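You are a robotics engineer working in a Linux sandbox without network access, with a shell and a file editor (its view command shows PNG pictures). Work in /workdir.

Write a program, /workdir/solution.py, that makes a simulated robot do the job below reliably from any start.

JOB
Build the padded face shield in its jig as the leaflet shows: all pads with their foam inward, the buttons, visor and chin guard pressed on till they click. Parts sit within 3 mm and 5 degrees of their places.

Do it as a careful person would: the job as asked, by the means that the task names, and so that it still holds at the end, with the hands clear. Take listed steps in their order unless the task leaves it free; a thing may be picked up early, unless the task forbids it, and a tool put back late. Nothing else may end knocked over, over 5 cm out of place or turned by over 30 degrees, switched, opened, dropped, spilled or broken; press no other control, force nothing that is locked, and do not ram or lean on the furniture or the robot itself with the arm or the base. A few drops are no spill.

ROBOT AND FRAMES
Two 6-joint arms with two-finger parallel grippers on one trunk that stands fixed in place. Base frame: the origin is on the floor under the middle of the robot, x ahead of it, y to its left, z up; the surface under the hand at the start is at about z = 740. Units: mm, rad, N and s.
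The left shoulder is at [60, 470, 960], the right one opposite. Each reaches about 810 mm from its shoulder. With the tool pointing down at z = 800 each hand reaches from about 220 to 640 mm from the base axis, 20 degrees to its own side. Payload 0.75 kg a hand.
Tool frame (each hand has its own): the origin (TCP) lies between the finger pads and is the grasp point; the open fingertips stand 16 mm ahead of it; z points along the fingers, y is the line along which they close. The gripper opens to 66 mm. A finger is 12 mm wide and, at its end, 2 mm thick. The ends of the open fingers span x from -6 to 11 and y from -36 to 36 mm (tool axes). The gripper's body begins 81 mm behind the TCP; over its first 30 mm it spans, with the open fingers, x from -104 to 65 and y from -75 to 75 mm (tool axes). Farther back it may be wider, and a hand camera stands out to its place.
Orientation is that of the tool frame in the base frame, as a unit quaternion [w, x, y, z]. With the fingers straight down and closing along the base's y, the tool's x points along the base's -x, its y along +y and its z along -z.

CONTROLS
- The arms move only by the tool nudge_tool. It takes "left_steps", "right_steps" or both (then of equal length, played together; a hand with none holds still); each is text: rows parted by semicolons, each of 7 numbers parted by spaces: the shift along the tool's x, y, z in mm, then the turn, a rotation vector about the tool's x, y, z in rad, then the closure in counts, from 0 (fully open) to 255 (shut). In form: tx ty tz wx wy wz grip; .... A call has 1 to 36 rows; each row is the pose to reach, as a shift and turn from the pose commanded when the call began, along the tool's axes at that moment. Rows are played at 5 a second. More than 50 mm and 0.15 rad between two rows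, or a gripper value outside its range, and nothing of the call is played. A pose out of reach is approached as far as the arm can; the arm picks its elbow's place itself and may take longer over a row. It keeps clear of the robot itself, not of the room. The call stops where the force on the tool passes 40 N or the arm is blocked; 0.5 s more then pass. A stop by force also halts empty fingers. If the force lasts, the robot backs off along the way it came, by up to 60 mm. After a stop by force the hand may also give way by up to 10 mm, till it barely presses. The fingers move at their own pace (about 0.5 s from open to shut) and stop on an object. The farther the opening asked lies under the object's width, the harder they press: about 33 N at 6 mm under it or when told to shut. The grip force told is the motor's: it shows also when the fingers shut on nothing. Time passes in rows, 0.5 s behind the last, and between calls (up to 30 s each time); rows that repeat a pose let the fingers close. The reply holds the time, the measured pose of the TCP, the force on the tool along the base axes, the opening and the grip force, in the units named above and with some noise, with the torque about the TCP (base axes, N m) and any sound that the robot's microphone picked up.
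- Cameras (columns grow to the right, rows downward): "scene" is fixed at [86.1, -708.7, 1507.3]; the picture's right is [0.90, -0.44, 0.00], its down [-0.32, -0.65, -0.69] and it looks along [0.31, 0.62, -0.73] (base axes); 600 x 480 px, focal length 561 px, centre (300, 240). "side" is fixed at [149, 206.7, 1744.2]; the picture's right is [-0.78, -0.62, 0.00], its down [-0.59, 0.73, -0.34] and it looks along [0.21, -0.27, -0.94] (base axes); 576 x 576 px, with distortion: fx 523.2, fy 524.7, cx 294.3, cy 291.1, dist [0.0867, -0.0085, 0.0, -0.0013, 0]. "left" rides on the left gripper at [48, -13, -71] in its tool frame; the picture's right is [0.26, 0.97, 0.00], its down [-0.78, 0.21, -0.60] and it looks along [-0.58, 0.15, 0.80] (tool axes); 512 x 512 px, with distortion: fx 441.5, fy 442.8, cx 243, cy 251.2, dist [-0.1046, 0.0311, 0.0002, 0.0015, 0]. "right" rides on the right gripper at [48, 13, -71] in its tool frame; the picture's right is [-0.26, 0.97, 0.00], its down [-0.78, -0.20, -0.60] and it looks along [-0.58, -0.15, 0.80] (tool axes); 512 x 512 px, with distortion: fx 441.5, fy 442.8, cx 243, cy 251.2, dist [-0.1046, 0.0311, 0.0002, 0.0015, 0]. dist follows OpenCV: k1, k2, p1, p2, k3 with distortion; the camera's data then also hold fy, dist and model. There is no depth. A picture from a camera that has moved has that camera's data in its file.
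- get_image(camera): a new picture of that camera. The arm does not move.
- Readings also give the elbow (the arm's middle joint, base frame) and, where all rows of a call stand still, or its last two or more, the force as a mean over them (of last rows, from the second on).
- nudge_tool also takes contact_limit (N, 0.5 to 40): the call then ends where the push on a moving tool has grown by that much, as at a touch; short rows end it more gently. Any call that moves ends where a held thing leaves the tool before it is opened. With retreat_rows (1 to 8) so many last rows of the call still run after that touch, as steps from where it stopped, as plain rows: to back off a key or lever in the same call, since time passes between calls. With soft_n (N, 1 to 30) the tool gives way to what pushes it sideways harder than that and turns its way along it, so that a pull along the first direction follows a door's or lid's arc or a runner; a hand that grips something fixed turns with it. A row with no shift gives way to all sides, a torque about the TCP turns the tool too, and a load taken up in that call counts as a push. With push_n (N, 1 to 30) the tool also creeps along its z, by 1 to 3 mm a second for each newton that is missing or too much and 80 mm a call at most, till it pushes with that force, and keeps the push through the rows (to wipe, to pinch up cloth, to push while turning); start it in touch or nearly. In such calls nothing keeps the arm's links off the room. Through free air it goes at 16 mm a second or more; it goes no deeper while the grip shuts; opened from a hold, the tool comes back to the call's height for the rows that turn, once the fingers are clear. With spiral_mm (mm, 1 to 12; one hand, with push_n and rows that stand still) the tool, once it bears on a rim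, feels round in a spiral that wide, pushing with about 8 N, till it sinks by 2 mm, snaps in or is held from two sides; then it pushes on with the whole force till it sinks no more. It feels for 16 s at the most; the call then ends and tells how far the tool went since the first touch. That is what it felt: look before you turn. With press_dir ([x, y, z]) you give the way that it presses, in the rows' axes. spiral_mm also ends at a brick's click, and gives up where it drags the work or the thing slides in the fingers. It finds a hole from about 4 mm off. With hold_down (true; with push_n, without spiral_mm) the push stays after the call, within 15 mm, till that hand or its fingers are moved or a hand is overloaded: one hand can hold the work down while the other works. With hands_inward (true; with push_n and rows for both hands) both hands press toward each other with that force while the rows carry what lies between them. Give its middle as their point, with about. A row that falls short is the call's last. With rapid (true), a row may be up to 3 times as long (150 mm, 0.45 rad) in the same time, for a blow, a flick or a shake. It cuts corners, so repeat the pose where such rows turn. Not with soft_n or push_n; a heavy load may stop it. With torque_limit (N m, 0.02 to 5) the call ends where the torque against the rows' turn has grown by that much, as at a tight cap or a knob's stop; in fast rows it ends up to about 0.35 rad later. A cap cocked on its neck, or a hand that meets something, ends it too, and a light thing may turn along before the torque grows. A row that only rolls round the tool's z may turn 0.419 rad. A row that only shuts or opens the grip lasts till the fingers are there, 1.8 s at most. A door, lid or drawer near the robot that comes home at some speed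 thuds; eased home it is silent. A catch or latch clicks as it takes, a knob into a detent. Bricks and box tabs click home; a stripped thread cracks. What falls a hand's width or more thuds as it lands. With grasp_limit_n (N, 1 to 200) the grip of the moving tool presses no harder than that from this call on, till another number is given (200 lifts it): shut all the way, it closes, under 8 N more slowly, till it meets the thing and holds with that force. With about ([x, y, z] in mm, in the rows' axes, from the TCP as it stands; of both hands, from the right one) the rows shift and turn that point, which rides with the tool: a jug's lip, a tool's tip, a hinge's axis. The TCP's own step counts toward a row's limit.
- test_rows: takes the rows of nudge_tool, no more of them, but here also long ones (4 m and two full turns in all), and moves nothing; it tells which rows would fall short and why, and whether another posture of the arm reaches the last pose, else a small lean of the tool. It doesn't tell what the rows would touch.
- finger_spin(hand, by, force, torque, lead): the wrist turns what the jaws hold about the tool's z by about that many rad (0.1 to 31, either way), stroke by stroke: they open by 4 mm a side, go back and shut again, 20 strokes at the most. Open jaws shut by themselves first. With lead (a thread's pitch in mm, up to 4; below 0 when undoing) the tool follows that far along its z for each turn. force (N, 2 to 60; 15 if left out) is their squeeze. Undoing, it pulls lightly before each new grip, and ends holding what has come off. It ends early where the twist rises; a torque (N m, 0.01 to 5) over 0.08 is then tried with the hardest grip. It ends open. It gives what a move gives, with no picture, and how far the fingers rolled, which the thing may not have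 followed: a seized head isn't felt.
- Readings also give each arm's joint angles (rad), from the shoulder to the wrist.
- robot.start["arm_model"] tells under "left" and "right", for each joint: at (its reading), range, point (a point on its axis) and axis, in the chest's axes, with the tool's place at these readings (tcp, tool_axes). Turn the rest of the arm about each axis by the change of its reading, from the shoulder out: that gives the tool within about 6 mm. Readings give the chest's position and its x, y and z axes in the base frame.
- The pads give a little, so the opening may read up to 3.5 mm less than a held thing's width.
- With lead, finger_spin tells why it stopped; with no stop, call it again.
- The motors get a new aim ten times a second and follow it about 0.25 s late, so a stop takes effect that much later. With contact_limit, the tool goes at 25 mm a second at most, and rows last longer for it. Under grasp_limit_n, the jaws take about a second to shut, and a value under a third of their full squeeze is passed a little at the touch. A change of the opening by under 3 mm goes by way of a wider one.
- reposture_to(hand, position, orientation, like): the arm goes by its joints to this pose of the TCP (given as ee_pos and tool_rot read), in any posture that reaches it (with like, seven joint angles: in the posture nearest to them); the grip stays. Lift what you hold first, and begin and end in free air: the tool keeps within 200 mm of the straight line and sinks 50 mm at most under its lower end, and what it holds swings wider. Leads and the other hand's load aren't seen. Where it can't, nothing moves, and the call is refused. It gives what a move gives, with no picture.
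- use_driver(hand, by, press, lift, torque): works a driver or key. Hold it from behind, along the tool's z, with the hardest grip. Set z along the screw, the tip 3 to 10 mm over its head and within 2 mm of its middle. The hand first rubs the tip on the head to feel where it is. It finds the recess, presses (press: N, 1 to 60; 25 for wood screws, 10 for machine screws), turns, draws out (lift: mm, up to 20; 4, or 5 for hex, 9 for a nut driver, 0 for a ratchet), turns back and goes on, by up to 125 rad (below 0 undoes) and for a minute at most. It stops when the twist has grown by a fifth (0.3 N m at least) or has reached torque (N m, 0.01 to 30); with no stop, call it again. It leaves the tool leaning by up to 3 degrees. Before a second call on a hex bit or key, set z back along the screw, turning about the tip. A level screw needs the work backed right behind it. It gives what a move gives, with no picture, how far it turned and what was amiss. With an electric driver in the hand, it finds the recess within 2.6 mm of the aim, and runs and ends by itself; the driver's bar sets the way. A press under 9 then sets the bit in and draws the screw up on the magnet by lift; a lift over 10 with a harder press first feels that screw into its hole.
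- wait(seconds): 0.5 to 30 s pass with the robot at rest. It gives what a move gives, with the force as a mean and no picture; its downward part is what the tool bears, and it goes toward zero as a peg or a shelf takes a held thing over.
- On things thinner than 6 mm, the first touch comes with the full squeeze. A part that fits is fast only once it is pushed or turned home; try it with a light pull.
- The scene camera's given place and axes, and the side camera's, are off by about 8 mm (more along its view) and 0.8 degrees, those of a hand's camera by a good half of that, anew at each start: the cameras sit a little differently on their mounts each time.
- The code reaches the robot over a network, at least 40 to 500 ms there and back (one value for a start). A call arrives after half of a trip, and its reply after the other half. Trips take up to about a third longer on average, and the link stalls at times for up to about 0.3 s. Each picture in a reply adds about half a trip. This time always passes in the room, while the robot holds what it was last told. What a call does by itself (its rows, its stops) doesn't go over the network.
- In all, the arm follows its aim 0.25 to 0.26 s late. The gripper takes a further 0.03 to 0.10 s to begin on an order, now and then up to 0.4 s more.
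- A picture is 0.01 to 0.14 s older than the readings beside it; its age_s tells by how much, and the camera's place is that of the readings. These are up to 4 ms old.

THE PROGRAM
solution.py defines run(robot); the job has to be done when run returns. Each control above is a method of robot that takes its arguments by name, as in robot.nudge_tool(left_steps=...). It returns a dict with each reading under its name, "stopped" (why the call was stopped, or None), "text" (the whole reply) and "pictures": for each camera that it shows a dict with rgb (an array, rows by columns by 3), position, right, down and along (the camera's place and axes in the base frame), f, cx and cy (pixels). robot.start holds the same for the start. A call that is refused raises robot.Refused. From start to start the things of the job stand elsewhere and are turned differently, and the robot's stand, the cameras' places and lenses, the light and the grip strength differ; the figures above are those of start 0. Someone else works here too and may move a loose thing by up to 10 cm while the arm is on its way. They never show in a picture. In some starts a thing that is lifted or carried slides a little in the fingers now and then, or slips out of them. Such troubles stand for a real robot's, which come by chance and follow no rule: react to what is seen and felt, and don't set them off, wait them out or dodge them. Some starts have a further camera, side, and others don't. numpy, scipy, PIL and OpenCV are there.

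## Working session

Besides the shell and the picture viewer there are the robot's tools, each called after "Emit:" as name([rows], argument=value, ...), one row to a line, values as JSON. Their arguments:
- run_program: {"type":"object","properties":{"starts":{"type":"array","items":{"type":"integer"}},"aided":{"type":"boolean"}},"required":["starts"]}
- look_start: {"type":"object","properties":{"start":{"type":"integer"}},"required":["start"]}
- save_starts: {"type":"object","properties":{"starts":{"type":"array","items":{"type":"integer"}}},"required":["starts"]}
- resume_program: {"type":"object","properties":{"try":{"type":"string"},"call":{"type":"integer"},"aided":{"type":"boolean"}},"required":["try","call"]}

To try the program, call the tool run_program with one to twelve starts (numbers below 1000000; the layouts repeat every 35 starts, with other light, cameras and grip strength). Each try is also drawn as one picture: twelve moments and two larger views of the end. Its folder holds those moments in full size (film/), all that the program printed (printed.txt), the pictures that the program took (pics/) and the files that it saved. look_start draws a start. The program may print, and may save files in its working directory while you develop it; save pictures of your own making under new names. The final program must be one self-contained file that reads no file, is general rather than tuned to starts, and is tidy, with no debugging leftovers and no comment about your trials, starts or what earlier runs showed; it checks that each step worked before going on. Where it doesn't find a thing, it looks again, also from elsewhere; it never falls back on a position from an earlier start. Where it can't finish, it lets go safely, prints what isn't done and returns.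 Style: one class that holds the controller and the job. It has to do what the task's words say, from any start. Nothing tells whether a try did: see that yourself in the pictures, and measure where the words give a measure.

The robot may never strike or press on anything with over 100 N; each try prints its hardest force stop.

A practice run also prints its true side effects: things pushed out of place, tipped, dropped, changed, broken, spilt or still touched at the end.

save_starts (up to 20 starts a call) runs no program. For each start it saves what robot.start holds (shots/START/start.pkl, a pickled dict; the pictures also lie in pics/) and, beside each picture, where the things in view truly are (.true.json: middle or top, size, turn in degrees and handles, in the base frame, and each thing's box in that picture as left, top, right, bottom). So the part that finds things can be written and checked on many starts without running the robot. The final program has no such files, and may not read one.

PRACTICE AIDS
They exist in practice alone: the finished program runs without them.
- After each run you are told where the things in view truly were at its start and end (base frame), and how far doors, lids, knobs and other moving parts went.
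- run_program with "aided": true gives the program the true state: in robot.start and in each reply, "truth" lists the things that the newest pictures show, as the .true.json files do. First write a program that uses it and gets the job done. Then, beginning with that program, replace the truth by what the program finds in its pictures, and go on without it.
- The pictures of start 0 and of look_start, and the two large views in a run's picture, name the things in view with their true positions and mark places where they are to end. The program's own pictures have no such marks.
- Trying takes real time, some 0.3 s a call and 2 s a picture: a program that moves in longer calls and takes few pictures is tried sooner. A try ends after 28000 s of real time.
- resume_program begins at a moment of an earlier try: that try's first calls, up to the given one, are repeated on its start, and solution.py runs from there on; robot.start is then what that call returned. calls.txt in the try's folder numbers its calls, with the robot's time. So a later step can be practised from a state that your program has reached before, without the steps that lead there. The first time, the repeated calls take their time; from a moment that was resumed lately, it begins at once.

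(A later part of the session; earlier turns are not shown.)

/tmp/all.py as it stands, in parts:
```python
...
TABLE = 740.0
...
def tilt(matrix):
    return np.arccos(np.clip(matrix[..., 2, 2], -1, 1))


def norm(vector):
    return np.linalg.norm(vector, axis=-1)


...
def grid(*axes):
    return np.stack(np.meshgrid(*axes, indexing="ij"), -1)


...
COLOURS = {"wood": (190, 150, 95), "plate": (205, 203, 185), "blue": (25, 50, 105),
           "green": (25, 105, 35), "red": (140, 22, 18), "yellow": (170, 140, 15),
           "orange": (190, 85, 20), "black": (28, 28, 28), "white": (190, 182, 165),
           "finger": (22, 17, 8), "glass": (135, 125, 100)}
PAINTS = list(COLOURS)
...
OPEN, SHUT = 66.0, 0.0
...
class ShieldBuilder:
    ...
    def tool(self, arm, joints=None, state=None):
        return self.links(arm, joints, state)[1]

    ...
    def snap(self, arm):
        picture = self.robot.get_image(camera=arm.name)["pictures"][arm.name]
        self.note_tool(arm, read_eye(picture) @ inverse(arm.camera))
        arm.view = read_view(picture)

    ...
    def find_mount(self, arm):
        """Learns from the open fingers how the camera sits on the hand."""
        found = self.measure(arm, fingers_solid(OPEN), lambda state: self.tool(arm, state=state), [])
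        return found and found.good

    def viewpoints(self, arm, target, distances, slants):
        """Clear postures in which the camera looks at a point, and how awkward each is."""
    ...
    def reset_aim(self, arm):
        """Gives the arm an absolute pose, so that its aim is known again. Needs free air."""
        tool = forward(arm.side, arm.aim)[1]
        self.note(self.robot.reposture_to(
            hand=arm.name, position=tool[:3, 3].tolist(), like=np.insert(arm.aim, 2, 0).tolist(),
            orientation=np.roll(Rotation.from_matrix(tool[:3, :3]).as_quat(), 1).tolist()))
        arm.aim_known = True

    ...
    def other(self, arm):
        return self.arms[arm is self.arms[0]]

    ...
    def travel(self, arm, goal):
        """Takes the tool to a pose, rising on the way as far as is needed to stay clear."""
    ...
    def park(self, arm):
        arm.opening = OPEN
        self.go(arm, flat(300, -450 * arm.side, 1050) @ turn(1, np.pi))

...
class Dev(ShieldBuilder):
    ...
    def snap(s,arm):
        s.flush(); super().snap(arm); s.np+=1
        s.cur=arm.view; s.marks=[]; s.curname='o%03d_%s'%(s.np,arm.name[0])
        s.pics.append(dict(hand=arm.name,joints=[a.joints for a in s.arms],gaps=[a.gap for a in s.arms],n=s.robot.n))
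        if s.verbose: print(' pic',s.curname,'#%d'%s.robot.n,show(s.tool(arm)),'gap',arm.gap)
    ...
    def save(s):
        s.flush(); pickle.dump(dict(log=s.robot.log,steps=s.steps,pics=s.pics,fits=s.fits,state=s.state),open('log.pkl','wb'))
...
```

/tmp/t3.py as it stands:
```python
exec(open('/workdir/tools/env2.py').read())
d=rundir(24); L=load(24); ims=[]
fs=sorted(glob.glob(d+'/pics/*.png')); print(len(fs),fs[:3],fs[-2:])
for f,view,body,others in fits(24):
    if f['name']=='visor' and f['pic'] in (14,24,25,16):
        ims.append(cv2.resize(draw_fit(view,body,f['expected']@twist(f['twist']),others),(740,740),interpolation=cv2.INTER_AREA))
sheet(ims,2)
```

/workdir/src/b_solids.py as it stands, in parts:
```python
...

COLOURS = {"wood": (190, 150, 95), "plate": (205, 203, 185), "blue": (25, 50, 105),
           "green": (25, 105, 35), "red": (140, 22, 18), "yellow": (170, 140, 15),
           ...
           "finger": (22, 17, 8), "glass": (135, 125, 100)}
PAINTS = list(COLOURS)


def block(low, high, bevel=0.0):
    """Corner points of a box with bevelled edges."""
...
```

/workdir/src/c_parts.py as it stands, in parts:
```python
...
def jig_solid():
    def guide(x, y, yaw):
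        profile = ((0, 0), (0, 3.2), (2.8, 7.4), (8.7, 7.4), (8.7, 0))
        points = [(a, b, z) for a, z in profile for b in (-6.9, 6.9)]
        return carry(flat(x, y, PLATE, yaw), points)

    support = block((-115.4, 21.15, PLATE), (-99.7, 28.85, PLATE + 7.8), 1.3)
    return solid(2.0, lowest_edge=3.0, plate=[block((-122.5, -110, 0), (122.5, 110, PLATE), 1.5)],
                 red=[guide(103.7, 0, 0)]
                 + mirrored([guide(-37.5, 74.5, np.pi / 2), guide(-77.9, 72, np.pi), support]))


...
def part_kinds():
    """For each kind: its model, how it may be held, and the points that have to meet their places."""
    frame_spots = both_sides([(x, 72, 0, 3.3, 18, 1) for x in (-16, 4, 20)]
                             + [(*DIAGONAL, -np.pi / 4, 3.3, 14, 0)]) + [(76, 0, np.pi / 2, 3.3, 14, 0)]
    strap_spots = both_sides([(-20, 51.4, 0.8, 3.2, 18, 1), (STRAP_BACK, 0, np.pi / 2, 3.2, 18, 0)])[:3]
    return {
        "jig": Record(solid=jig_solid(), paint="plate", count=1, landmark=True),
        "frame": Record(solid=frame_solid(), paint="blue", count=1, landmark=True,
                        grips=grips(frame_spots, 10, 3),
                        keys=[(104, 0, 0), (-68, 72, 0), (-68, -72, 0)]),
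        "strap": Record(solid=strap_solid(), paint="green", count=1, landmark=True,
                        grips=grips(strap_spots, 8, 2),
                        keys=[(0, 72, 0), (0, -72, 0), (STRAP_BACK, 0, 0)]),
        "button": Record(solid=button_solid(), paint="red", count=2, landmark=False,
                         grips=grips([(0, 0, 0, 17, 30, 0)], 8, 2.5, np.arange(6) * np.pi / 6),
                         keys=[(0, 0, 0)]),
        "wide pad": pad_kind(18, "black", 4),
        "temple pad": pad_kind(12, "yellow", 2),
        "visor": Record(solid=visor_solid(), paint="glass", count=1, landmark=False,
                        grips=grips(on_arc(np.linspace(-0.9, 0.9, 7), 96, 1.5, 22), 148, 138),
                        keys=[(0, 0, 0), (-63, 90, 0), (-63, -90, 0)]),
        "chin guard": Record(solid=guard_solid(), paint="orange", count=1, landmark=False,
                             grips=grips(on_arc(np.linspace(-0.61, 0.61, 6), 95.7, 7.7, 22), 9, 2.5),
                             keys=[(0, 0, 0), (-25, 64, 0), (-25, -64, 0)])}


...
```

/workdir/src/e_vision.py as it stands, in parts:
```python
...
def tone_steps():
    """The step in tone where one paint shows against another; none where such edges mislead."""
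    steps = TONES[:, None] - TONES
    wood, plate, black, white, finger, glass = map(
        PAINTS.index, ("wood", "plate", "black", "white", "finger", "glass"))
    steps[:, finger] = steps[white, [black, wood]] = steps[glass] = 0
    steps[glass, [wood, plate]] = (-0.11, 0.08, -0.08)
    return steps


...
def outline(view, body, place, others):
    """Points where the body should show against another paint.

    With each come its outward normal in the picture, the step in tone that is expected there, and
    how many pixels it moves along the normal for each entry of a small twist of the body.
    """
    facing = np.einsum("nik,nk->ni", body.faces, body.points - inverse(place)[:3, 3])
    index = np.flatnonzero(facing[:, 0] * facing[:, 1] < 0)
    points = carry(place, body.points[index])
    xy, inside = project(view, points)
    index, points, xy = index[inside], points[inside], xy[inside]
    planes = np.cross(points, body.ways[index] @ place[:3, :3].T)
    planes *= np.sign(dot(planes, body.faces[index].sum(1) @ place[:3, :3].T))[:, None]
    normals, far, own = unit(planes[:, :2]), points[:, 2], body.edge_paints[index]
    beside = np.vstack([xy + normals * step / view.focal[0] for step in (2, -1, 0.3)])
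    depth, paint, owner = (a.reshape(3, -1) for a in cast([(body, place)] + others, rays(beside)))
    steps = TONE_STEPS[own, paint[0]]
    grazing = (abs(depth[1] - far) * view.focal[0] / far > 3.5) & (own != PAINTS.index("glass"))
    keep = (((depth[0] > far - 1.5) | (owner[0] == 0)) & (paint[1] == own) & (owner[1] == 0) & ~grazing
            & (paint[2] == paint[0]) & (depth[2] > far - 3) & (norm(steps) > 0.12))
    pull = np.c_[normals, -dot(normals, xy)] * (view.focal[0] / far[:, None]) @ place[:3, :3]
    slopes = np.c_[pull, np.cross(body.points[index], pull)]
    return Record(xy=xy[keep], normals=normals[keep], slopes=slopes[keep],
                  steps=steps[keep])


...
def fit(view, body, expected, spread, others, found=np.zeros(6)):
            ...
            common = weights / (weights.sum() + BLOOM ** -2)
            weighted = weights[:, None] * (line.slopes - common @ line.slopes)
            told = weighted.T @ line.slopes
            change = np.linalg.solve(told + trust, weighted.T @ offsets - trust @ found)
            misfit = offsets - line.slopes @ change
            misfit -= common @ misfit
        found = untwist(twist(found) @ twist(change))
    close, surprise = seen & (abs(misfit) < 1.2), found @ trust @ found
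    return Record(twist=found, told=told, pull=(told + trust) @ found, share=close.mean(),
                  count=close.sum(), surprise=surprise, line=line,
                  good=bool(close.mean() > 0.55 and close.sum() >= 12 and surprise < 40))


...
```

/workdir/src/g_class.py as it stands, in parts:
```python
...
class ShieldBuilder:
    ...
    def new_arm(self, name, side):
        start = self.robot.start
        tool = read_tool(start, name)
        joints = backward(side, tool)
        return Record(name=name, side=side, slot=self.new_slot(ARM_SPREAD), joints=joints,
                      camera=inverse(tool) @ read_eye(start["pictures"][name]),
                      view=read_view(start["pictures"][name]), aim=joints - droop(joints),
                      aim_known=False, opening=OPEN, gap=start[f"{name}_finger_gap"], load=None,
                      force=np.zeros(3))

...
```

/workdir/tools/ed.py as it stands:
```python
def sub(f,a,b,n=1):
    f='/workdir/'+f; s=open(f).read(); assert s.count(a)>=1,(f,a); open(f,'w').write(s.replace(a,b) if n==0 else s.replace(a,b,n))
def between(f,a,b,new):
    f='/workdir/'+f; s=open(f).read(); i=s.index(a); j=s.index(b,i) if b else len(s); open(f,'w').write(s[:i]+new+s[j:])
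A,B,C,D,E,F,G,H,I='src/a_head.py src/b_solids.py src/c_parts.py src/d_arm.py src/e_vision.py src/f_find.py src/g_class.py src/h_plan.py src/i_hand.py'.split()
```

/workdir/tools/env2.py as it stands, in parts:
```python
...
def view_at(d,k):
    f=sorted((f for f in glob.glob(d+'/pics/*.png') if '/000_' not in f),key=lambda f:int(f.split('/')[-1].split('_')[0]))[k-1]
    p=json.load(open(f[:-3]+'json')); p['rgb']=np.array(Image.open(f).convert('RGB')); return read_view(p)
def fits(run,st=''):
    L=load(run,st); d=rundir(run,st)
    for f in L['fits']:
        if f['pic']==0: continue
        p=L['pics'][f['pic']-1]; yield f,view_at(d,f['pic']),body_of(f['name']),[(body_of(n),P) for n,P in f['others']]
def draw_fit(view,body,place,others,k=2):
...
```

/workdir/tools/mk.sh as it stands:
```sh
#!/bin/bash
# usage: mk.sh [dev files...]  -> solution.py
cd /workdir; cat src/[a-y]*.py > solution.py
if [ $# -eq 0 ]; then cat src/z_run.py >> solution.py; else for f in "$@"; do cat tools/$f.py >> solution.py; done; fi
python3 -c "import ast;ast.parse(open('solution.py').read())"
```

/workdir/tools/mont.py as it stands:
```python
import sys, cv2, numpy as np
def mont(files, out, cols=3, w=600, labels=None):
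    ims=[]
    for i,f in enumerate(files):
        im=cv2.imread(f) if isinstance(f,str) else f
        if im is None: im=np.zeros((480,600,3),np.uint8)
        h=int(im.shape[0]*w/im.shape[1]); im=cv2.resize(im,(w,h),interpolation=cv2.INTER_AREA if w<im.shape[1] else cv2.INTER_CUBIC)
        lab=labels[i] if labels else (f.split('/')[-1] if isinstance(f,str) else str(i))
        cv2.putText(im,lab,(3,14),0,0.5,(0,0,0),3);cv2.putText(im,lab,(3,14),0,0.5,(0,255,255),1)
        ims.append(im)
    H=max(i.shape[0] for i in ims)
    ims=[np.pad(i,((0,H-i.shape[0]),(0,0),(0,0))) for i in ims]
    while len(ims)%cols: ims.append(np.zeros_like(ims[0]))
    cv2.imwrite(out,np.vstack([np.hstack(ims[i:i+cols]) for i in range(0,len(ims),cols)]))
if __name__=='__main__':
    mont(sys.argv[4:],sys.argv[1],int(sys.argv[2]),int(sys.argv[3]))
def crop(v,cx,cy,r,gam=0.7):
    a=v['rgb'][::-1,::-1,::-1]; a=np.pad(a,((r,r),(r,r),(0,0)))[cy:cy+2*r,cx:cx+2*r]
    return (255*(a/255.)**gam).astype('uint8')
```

View /workdir/v/a.png

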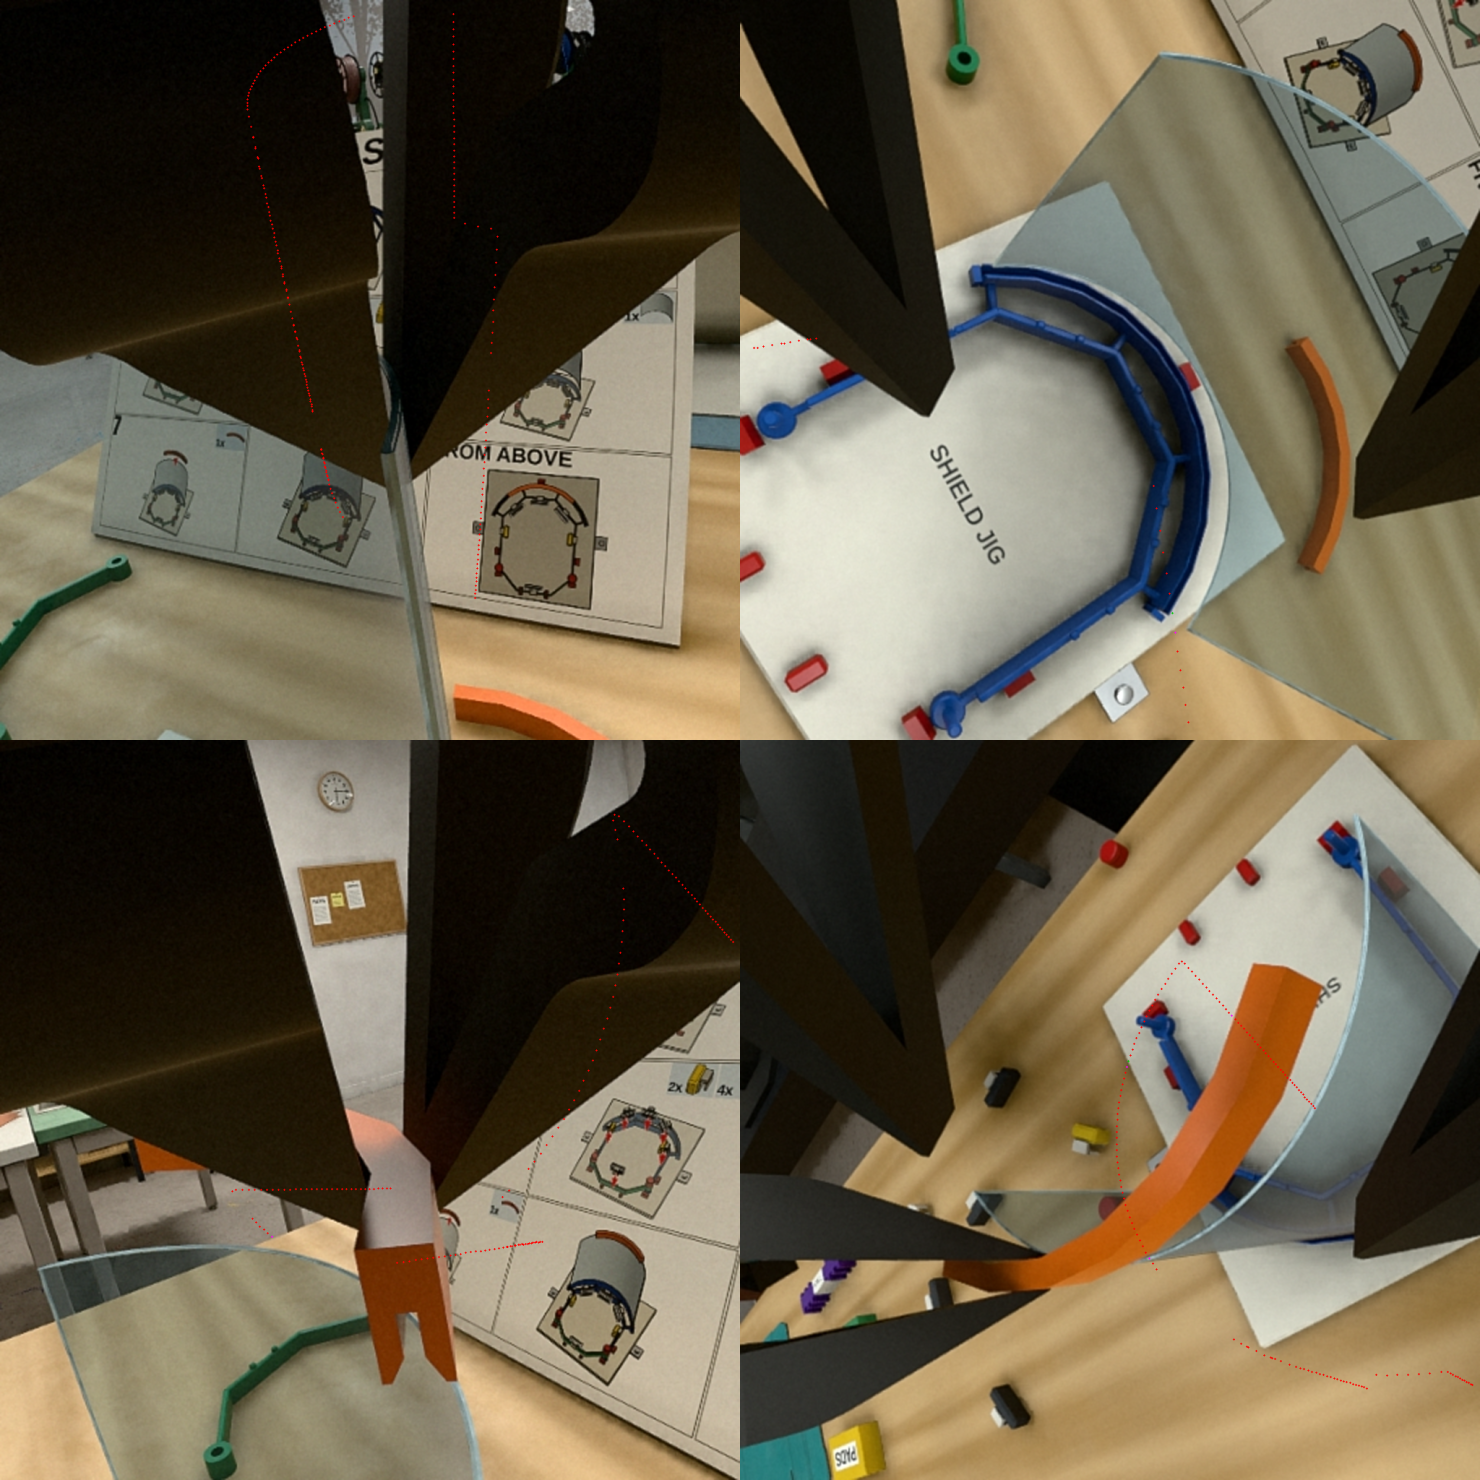

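```bash
cd /workdir; python3 - <<'X'
exec(open('/workdir/tools/ed.py').read())
sub('tools/env2.py',"[k-1]\n","[k]\n")
sub('tools/env2.py',"view_at(d,f['pic'])","view_at(d,f['pic']-1-len(L['pics']))")
X
rm -f v/a.png; python3 /tmp/t3.py
```

```text
30 ['/workdir/runs/024_start2/pics/070_right.png', '/workdir/runs/024_start2/pics/073_left.png', '/workdir/runs/024_start2/pics/074_right.png'] ['/workdir/runs/024_start2/pics/192_right.png', '/workdir/runs/024_start2/pics/193_left.png']
```

View /workdir/v/a.png

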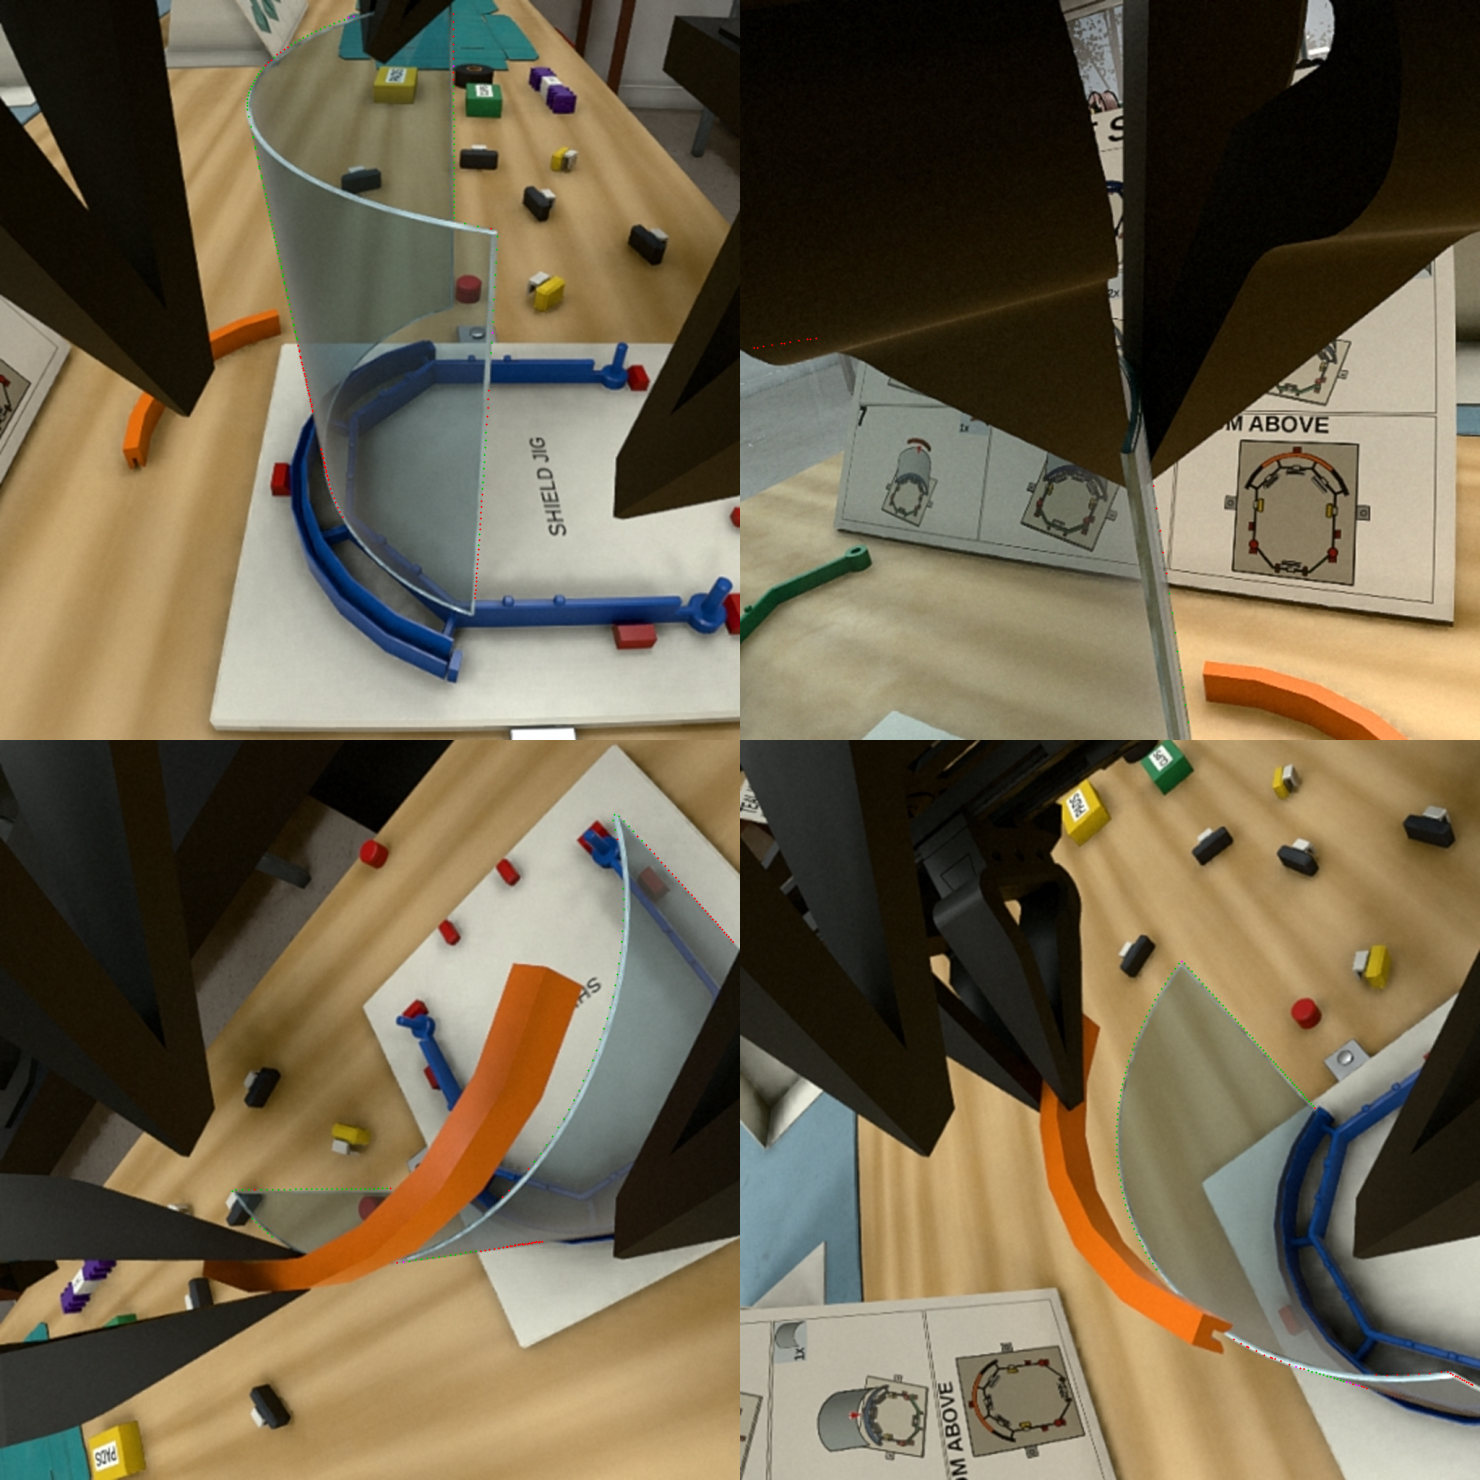

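```bash
cd /workdir; python3 - <<'X'
exec(open('/workdir/tools/ed.py').read())
sub(E,'''                  steps=steps[keep])''','''                  steps=steps[keep], faint=(glass & (paint[0] != WOOD))[keep])''')
sub(E,'''    grazing = (abs(depth[1] - far) * view.focal[0] / far > 3.5) & (own != PAINTS.index("glass"))''','''    glass = own == GLASS
    grazing = (abs(depth[1] - far) * view.focal[0] / far > 3.5) & ~glass''')
sub(E,'''    wood, plate, black, white, finger, glass = map(
        PAINTS.index, ("wood", "plate", "black", "white", "finger", "glass"))
    steps[:, finger] = steps[white, [black, wood]] = steps[glass] = 0
    steps[glass, [wood, plate]] = (-0.11, 0.08, -0.08)''','''    steps[:, FINGER] = steps[WHITE, [BLACK, WOOD]] = steps[GLASS] = 0
    steps[GLASS, [WOOD, BOARD]] = (-0.11, 0.08, -0.08)''')
sub(B,'''PAINTS = list(COLOURS)
''','''PAINTS = list(COLOURS)
WOOD, BOARD, BLACK, WHITE, FINGER, GLASS = map(
    PAINTS.index, ("wood", "board", "black", "white", "finger", "glass"))
''')
sub(B,'"plate": (205','"board": (205')
sub(C,'plate=[block','board=[block')
sub(C,'paint="plate"','paint="board"')
sub(E,'''    return Record(twist=found, told=told, pull=(told + trust) @ found, share=close.mean(),
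                  count=close.sum(), surprise=surprise, line=line,
                  good=bool(close.mean() > 0.55 and close.sum() >= 12 and surprise < 40))''','''    share = close.sum() / max(12, (close | ~line.faint).sum())
    return Record(twist=found, told=told, pull=(told + trust) @ found, share=share,
                  count=close.sum(), surprise=surprise, line=line,
                  good=bool(share > 0.55 and close.sum() >= 12 and surprise < 40))''')
X
cat > src/h_survey.py <<'E'

    # ------------------------------------------------------------ finding things

    def overlook(self, arm, target, distance):
        """Takes the camera over a point of the table, to a place where it has not been lately."""
        joints, costs = self.viewpoints(arm, (*target, TABLE), distance * np.array([1, 1.15]),
                                        (0.1, 0.35, 0.6))
        eyes = self.eye(arm, joints)
        costs = costs + 6 * (np.pi - tilt(eyes)) ** 2 + 0.2 * norm(joints - arm.joints)
        for eye in arm.stations[-8:]:
            costs += 3 * np.exp(-(norm(eyes[:, :3, 3] - eye) / 120) ** 2)
        arm.opening = OPEN
        if not any(self.travel(arm, self.tool(arm, joints[i])) for i in np.argsort(costs)[:4]):
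            return False
        arm.stations.append(self.eye(arm)[:3, 3])
        return True
E
python3 - <<'X'
exec(open('/workdir/tools/ed.py').read())
sub(G,'force=np.zeros(3))','force=np.zeros(3), stations=[])')
X
cat > tools/x10.py <<'E'
def run(robot):
    b=Dev(robot); b.verbose=0
    try:
        L,R=b.arms
        for a in b.arms:
            b.find_mount(a); b.reset_aim(a)
        b.clutter=grid(np.arange(210,900,25.),np.arange(-690,520,25.),[905]).reshape(-1,3)
        b.park(L)
        for A,ts in ((R,[(450,0),(450,0),(330,-200),(620,-200),(330,-470),(620,-470)]),(L,[(450,0),(450,0),(330,280),(620,280)])):
            b.park(b.other(A))
            for t in ts:
                if b.overlook(A,t,380): b.snap(A); b.cur=None
                else: print('no view',t)
        b.park(L); b.robot.get_image(camera='scene')
    finally: b.save()
E
tools/mk.sh dev x10
```

```text
(no output)
```

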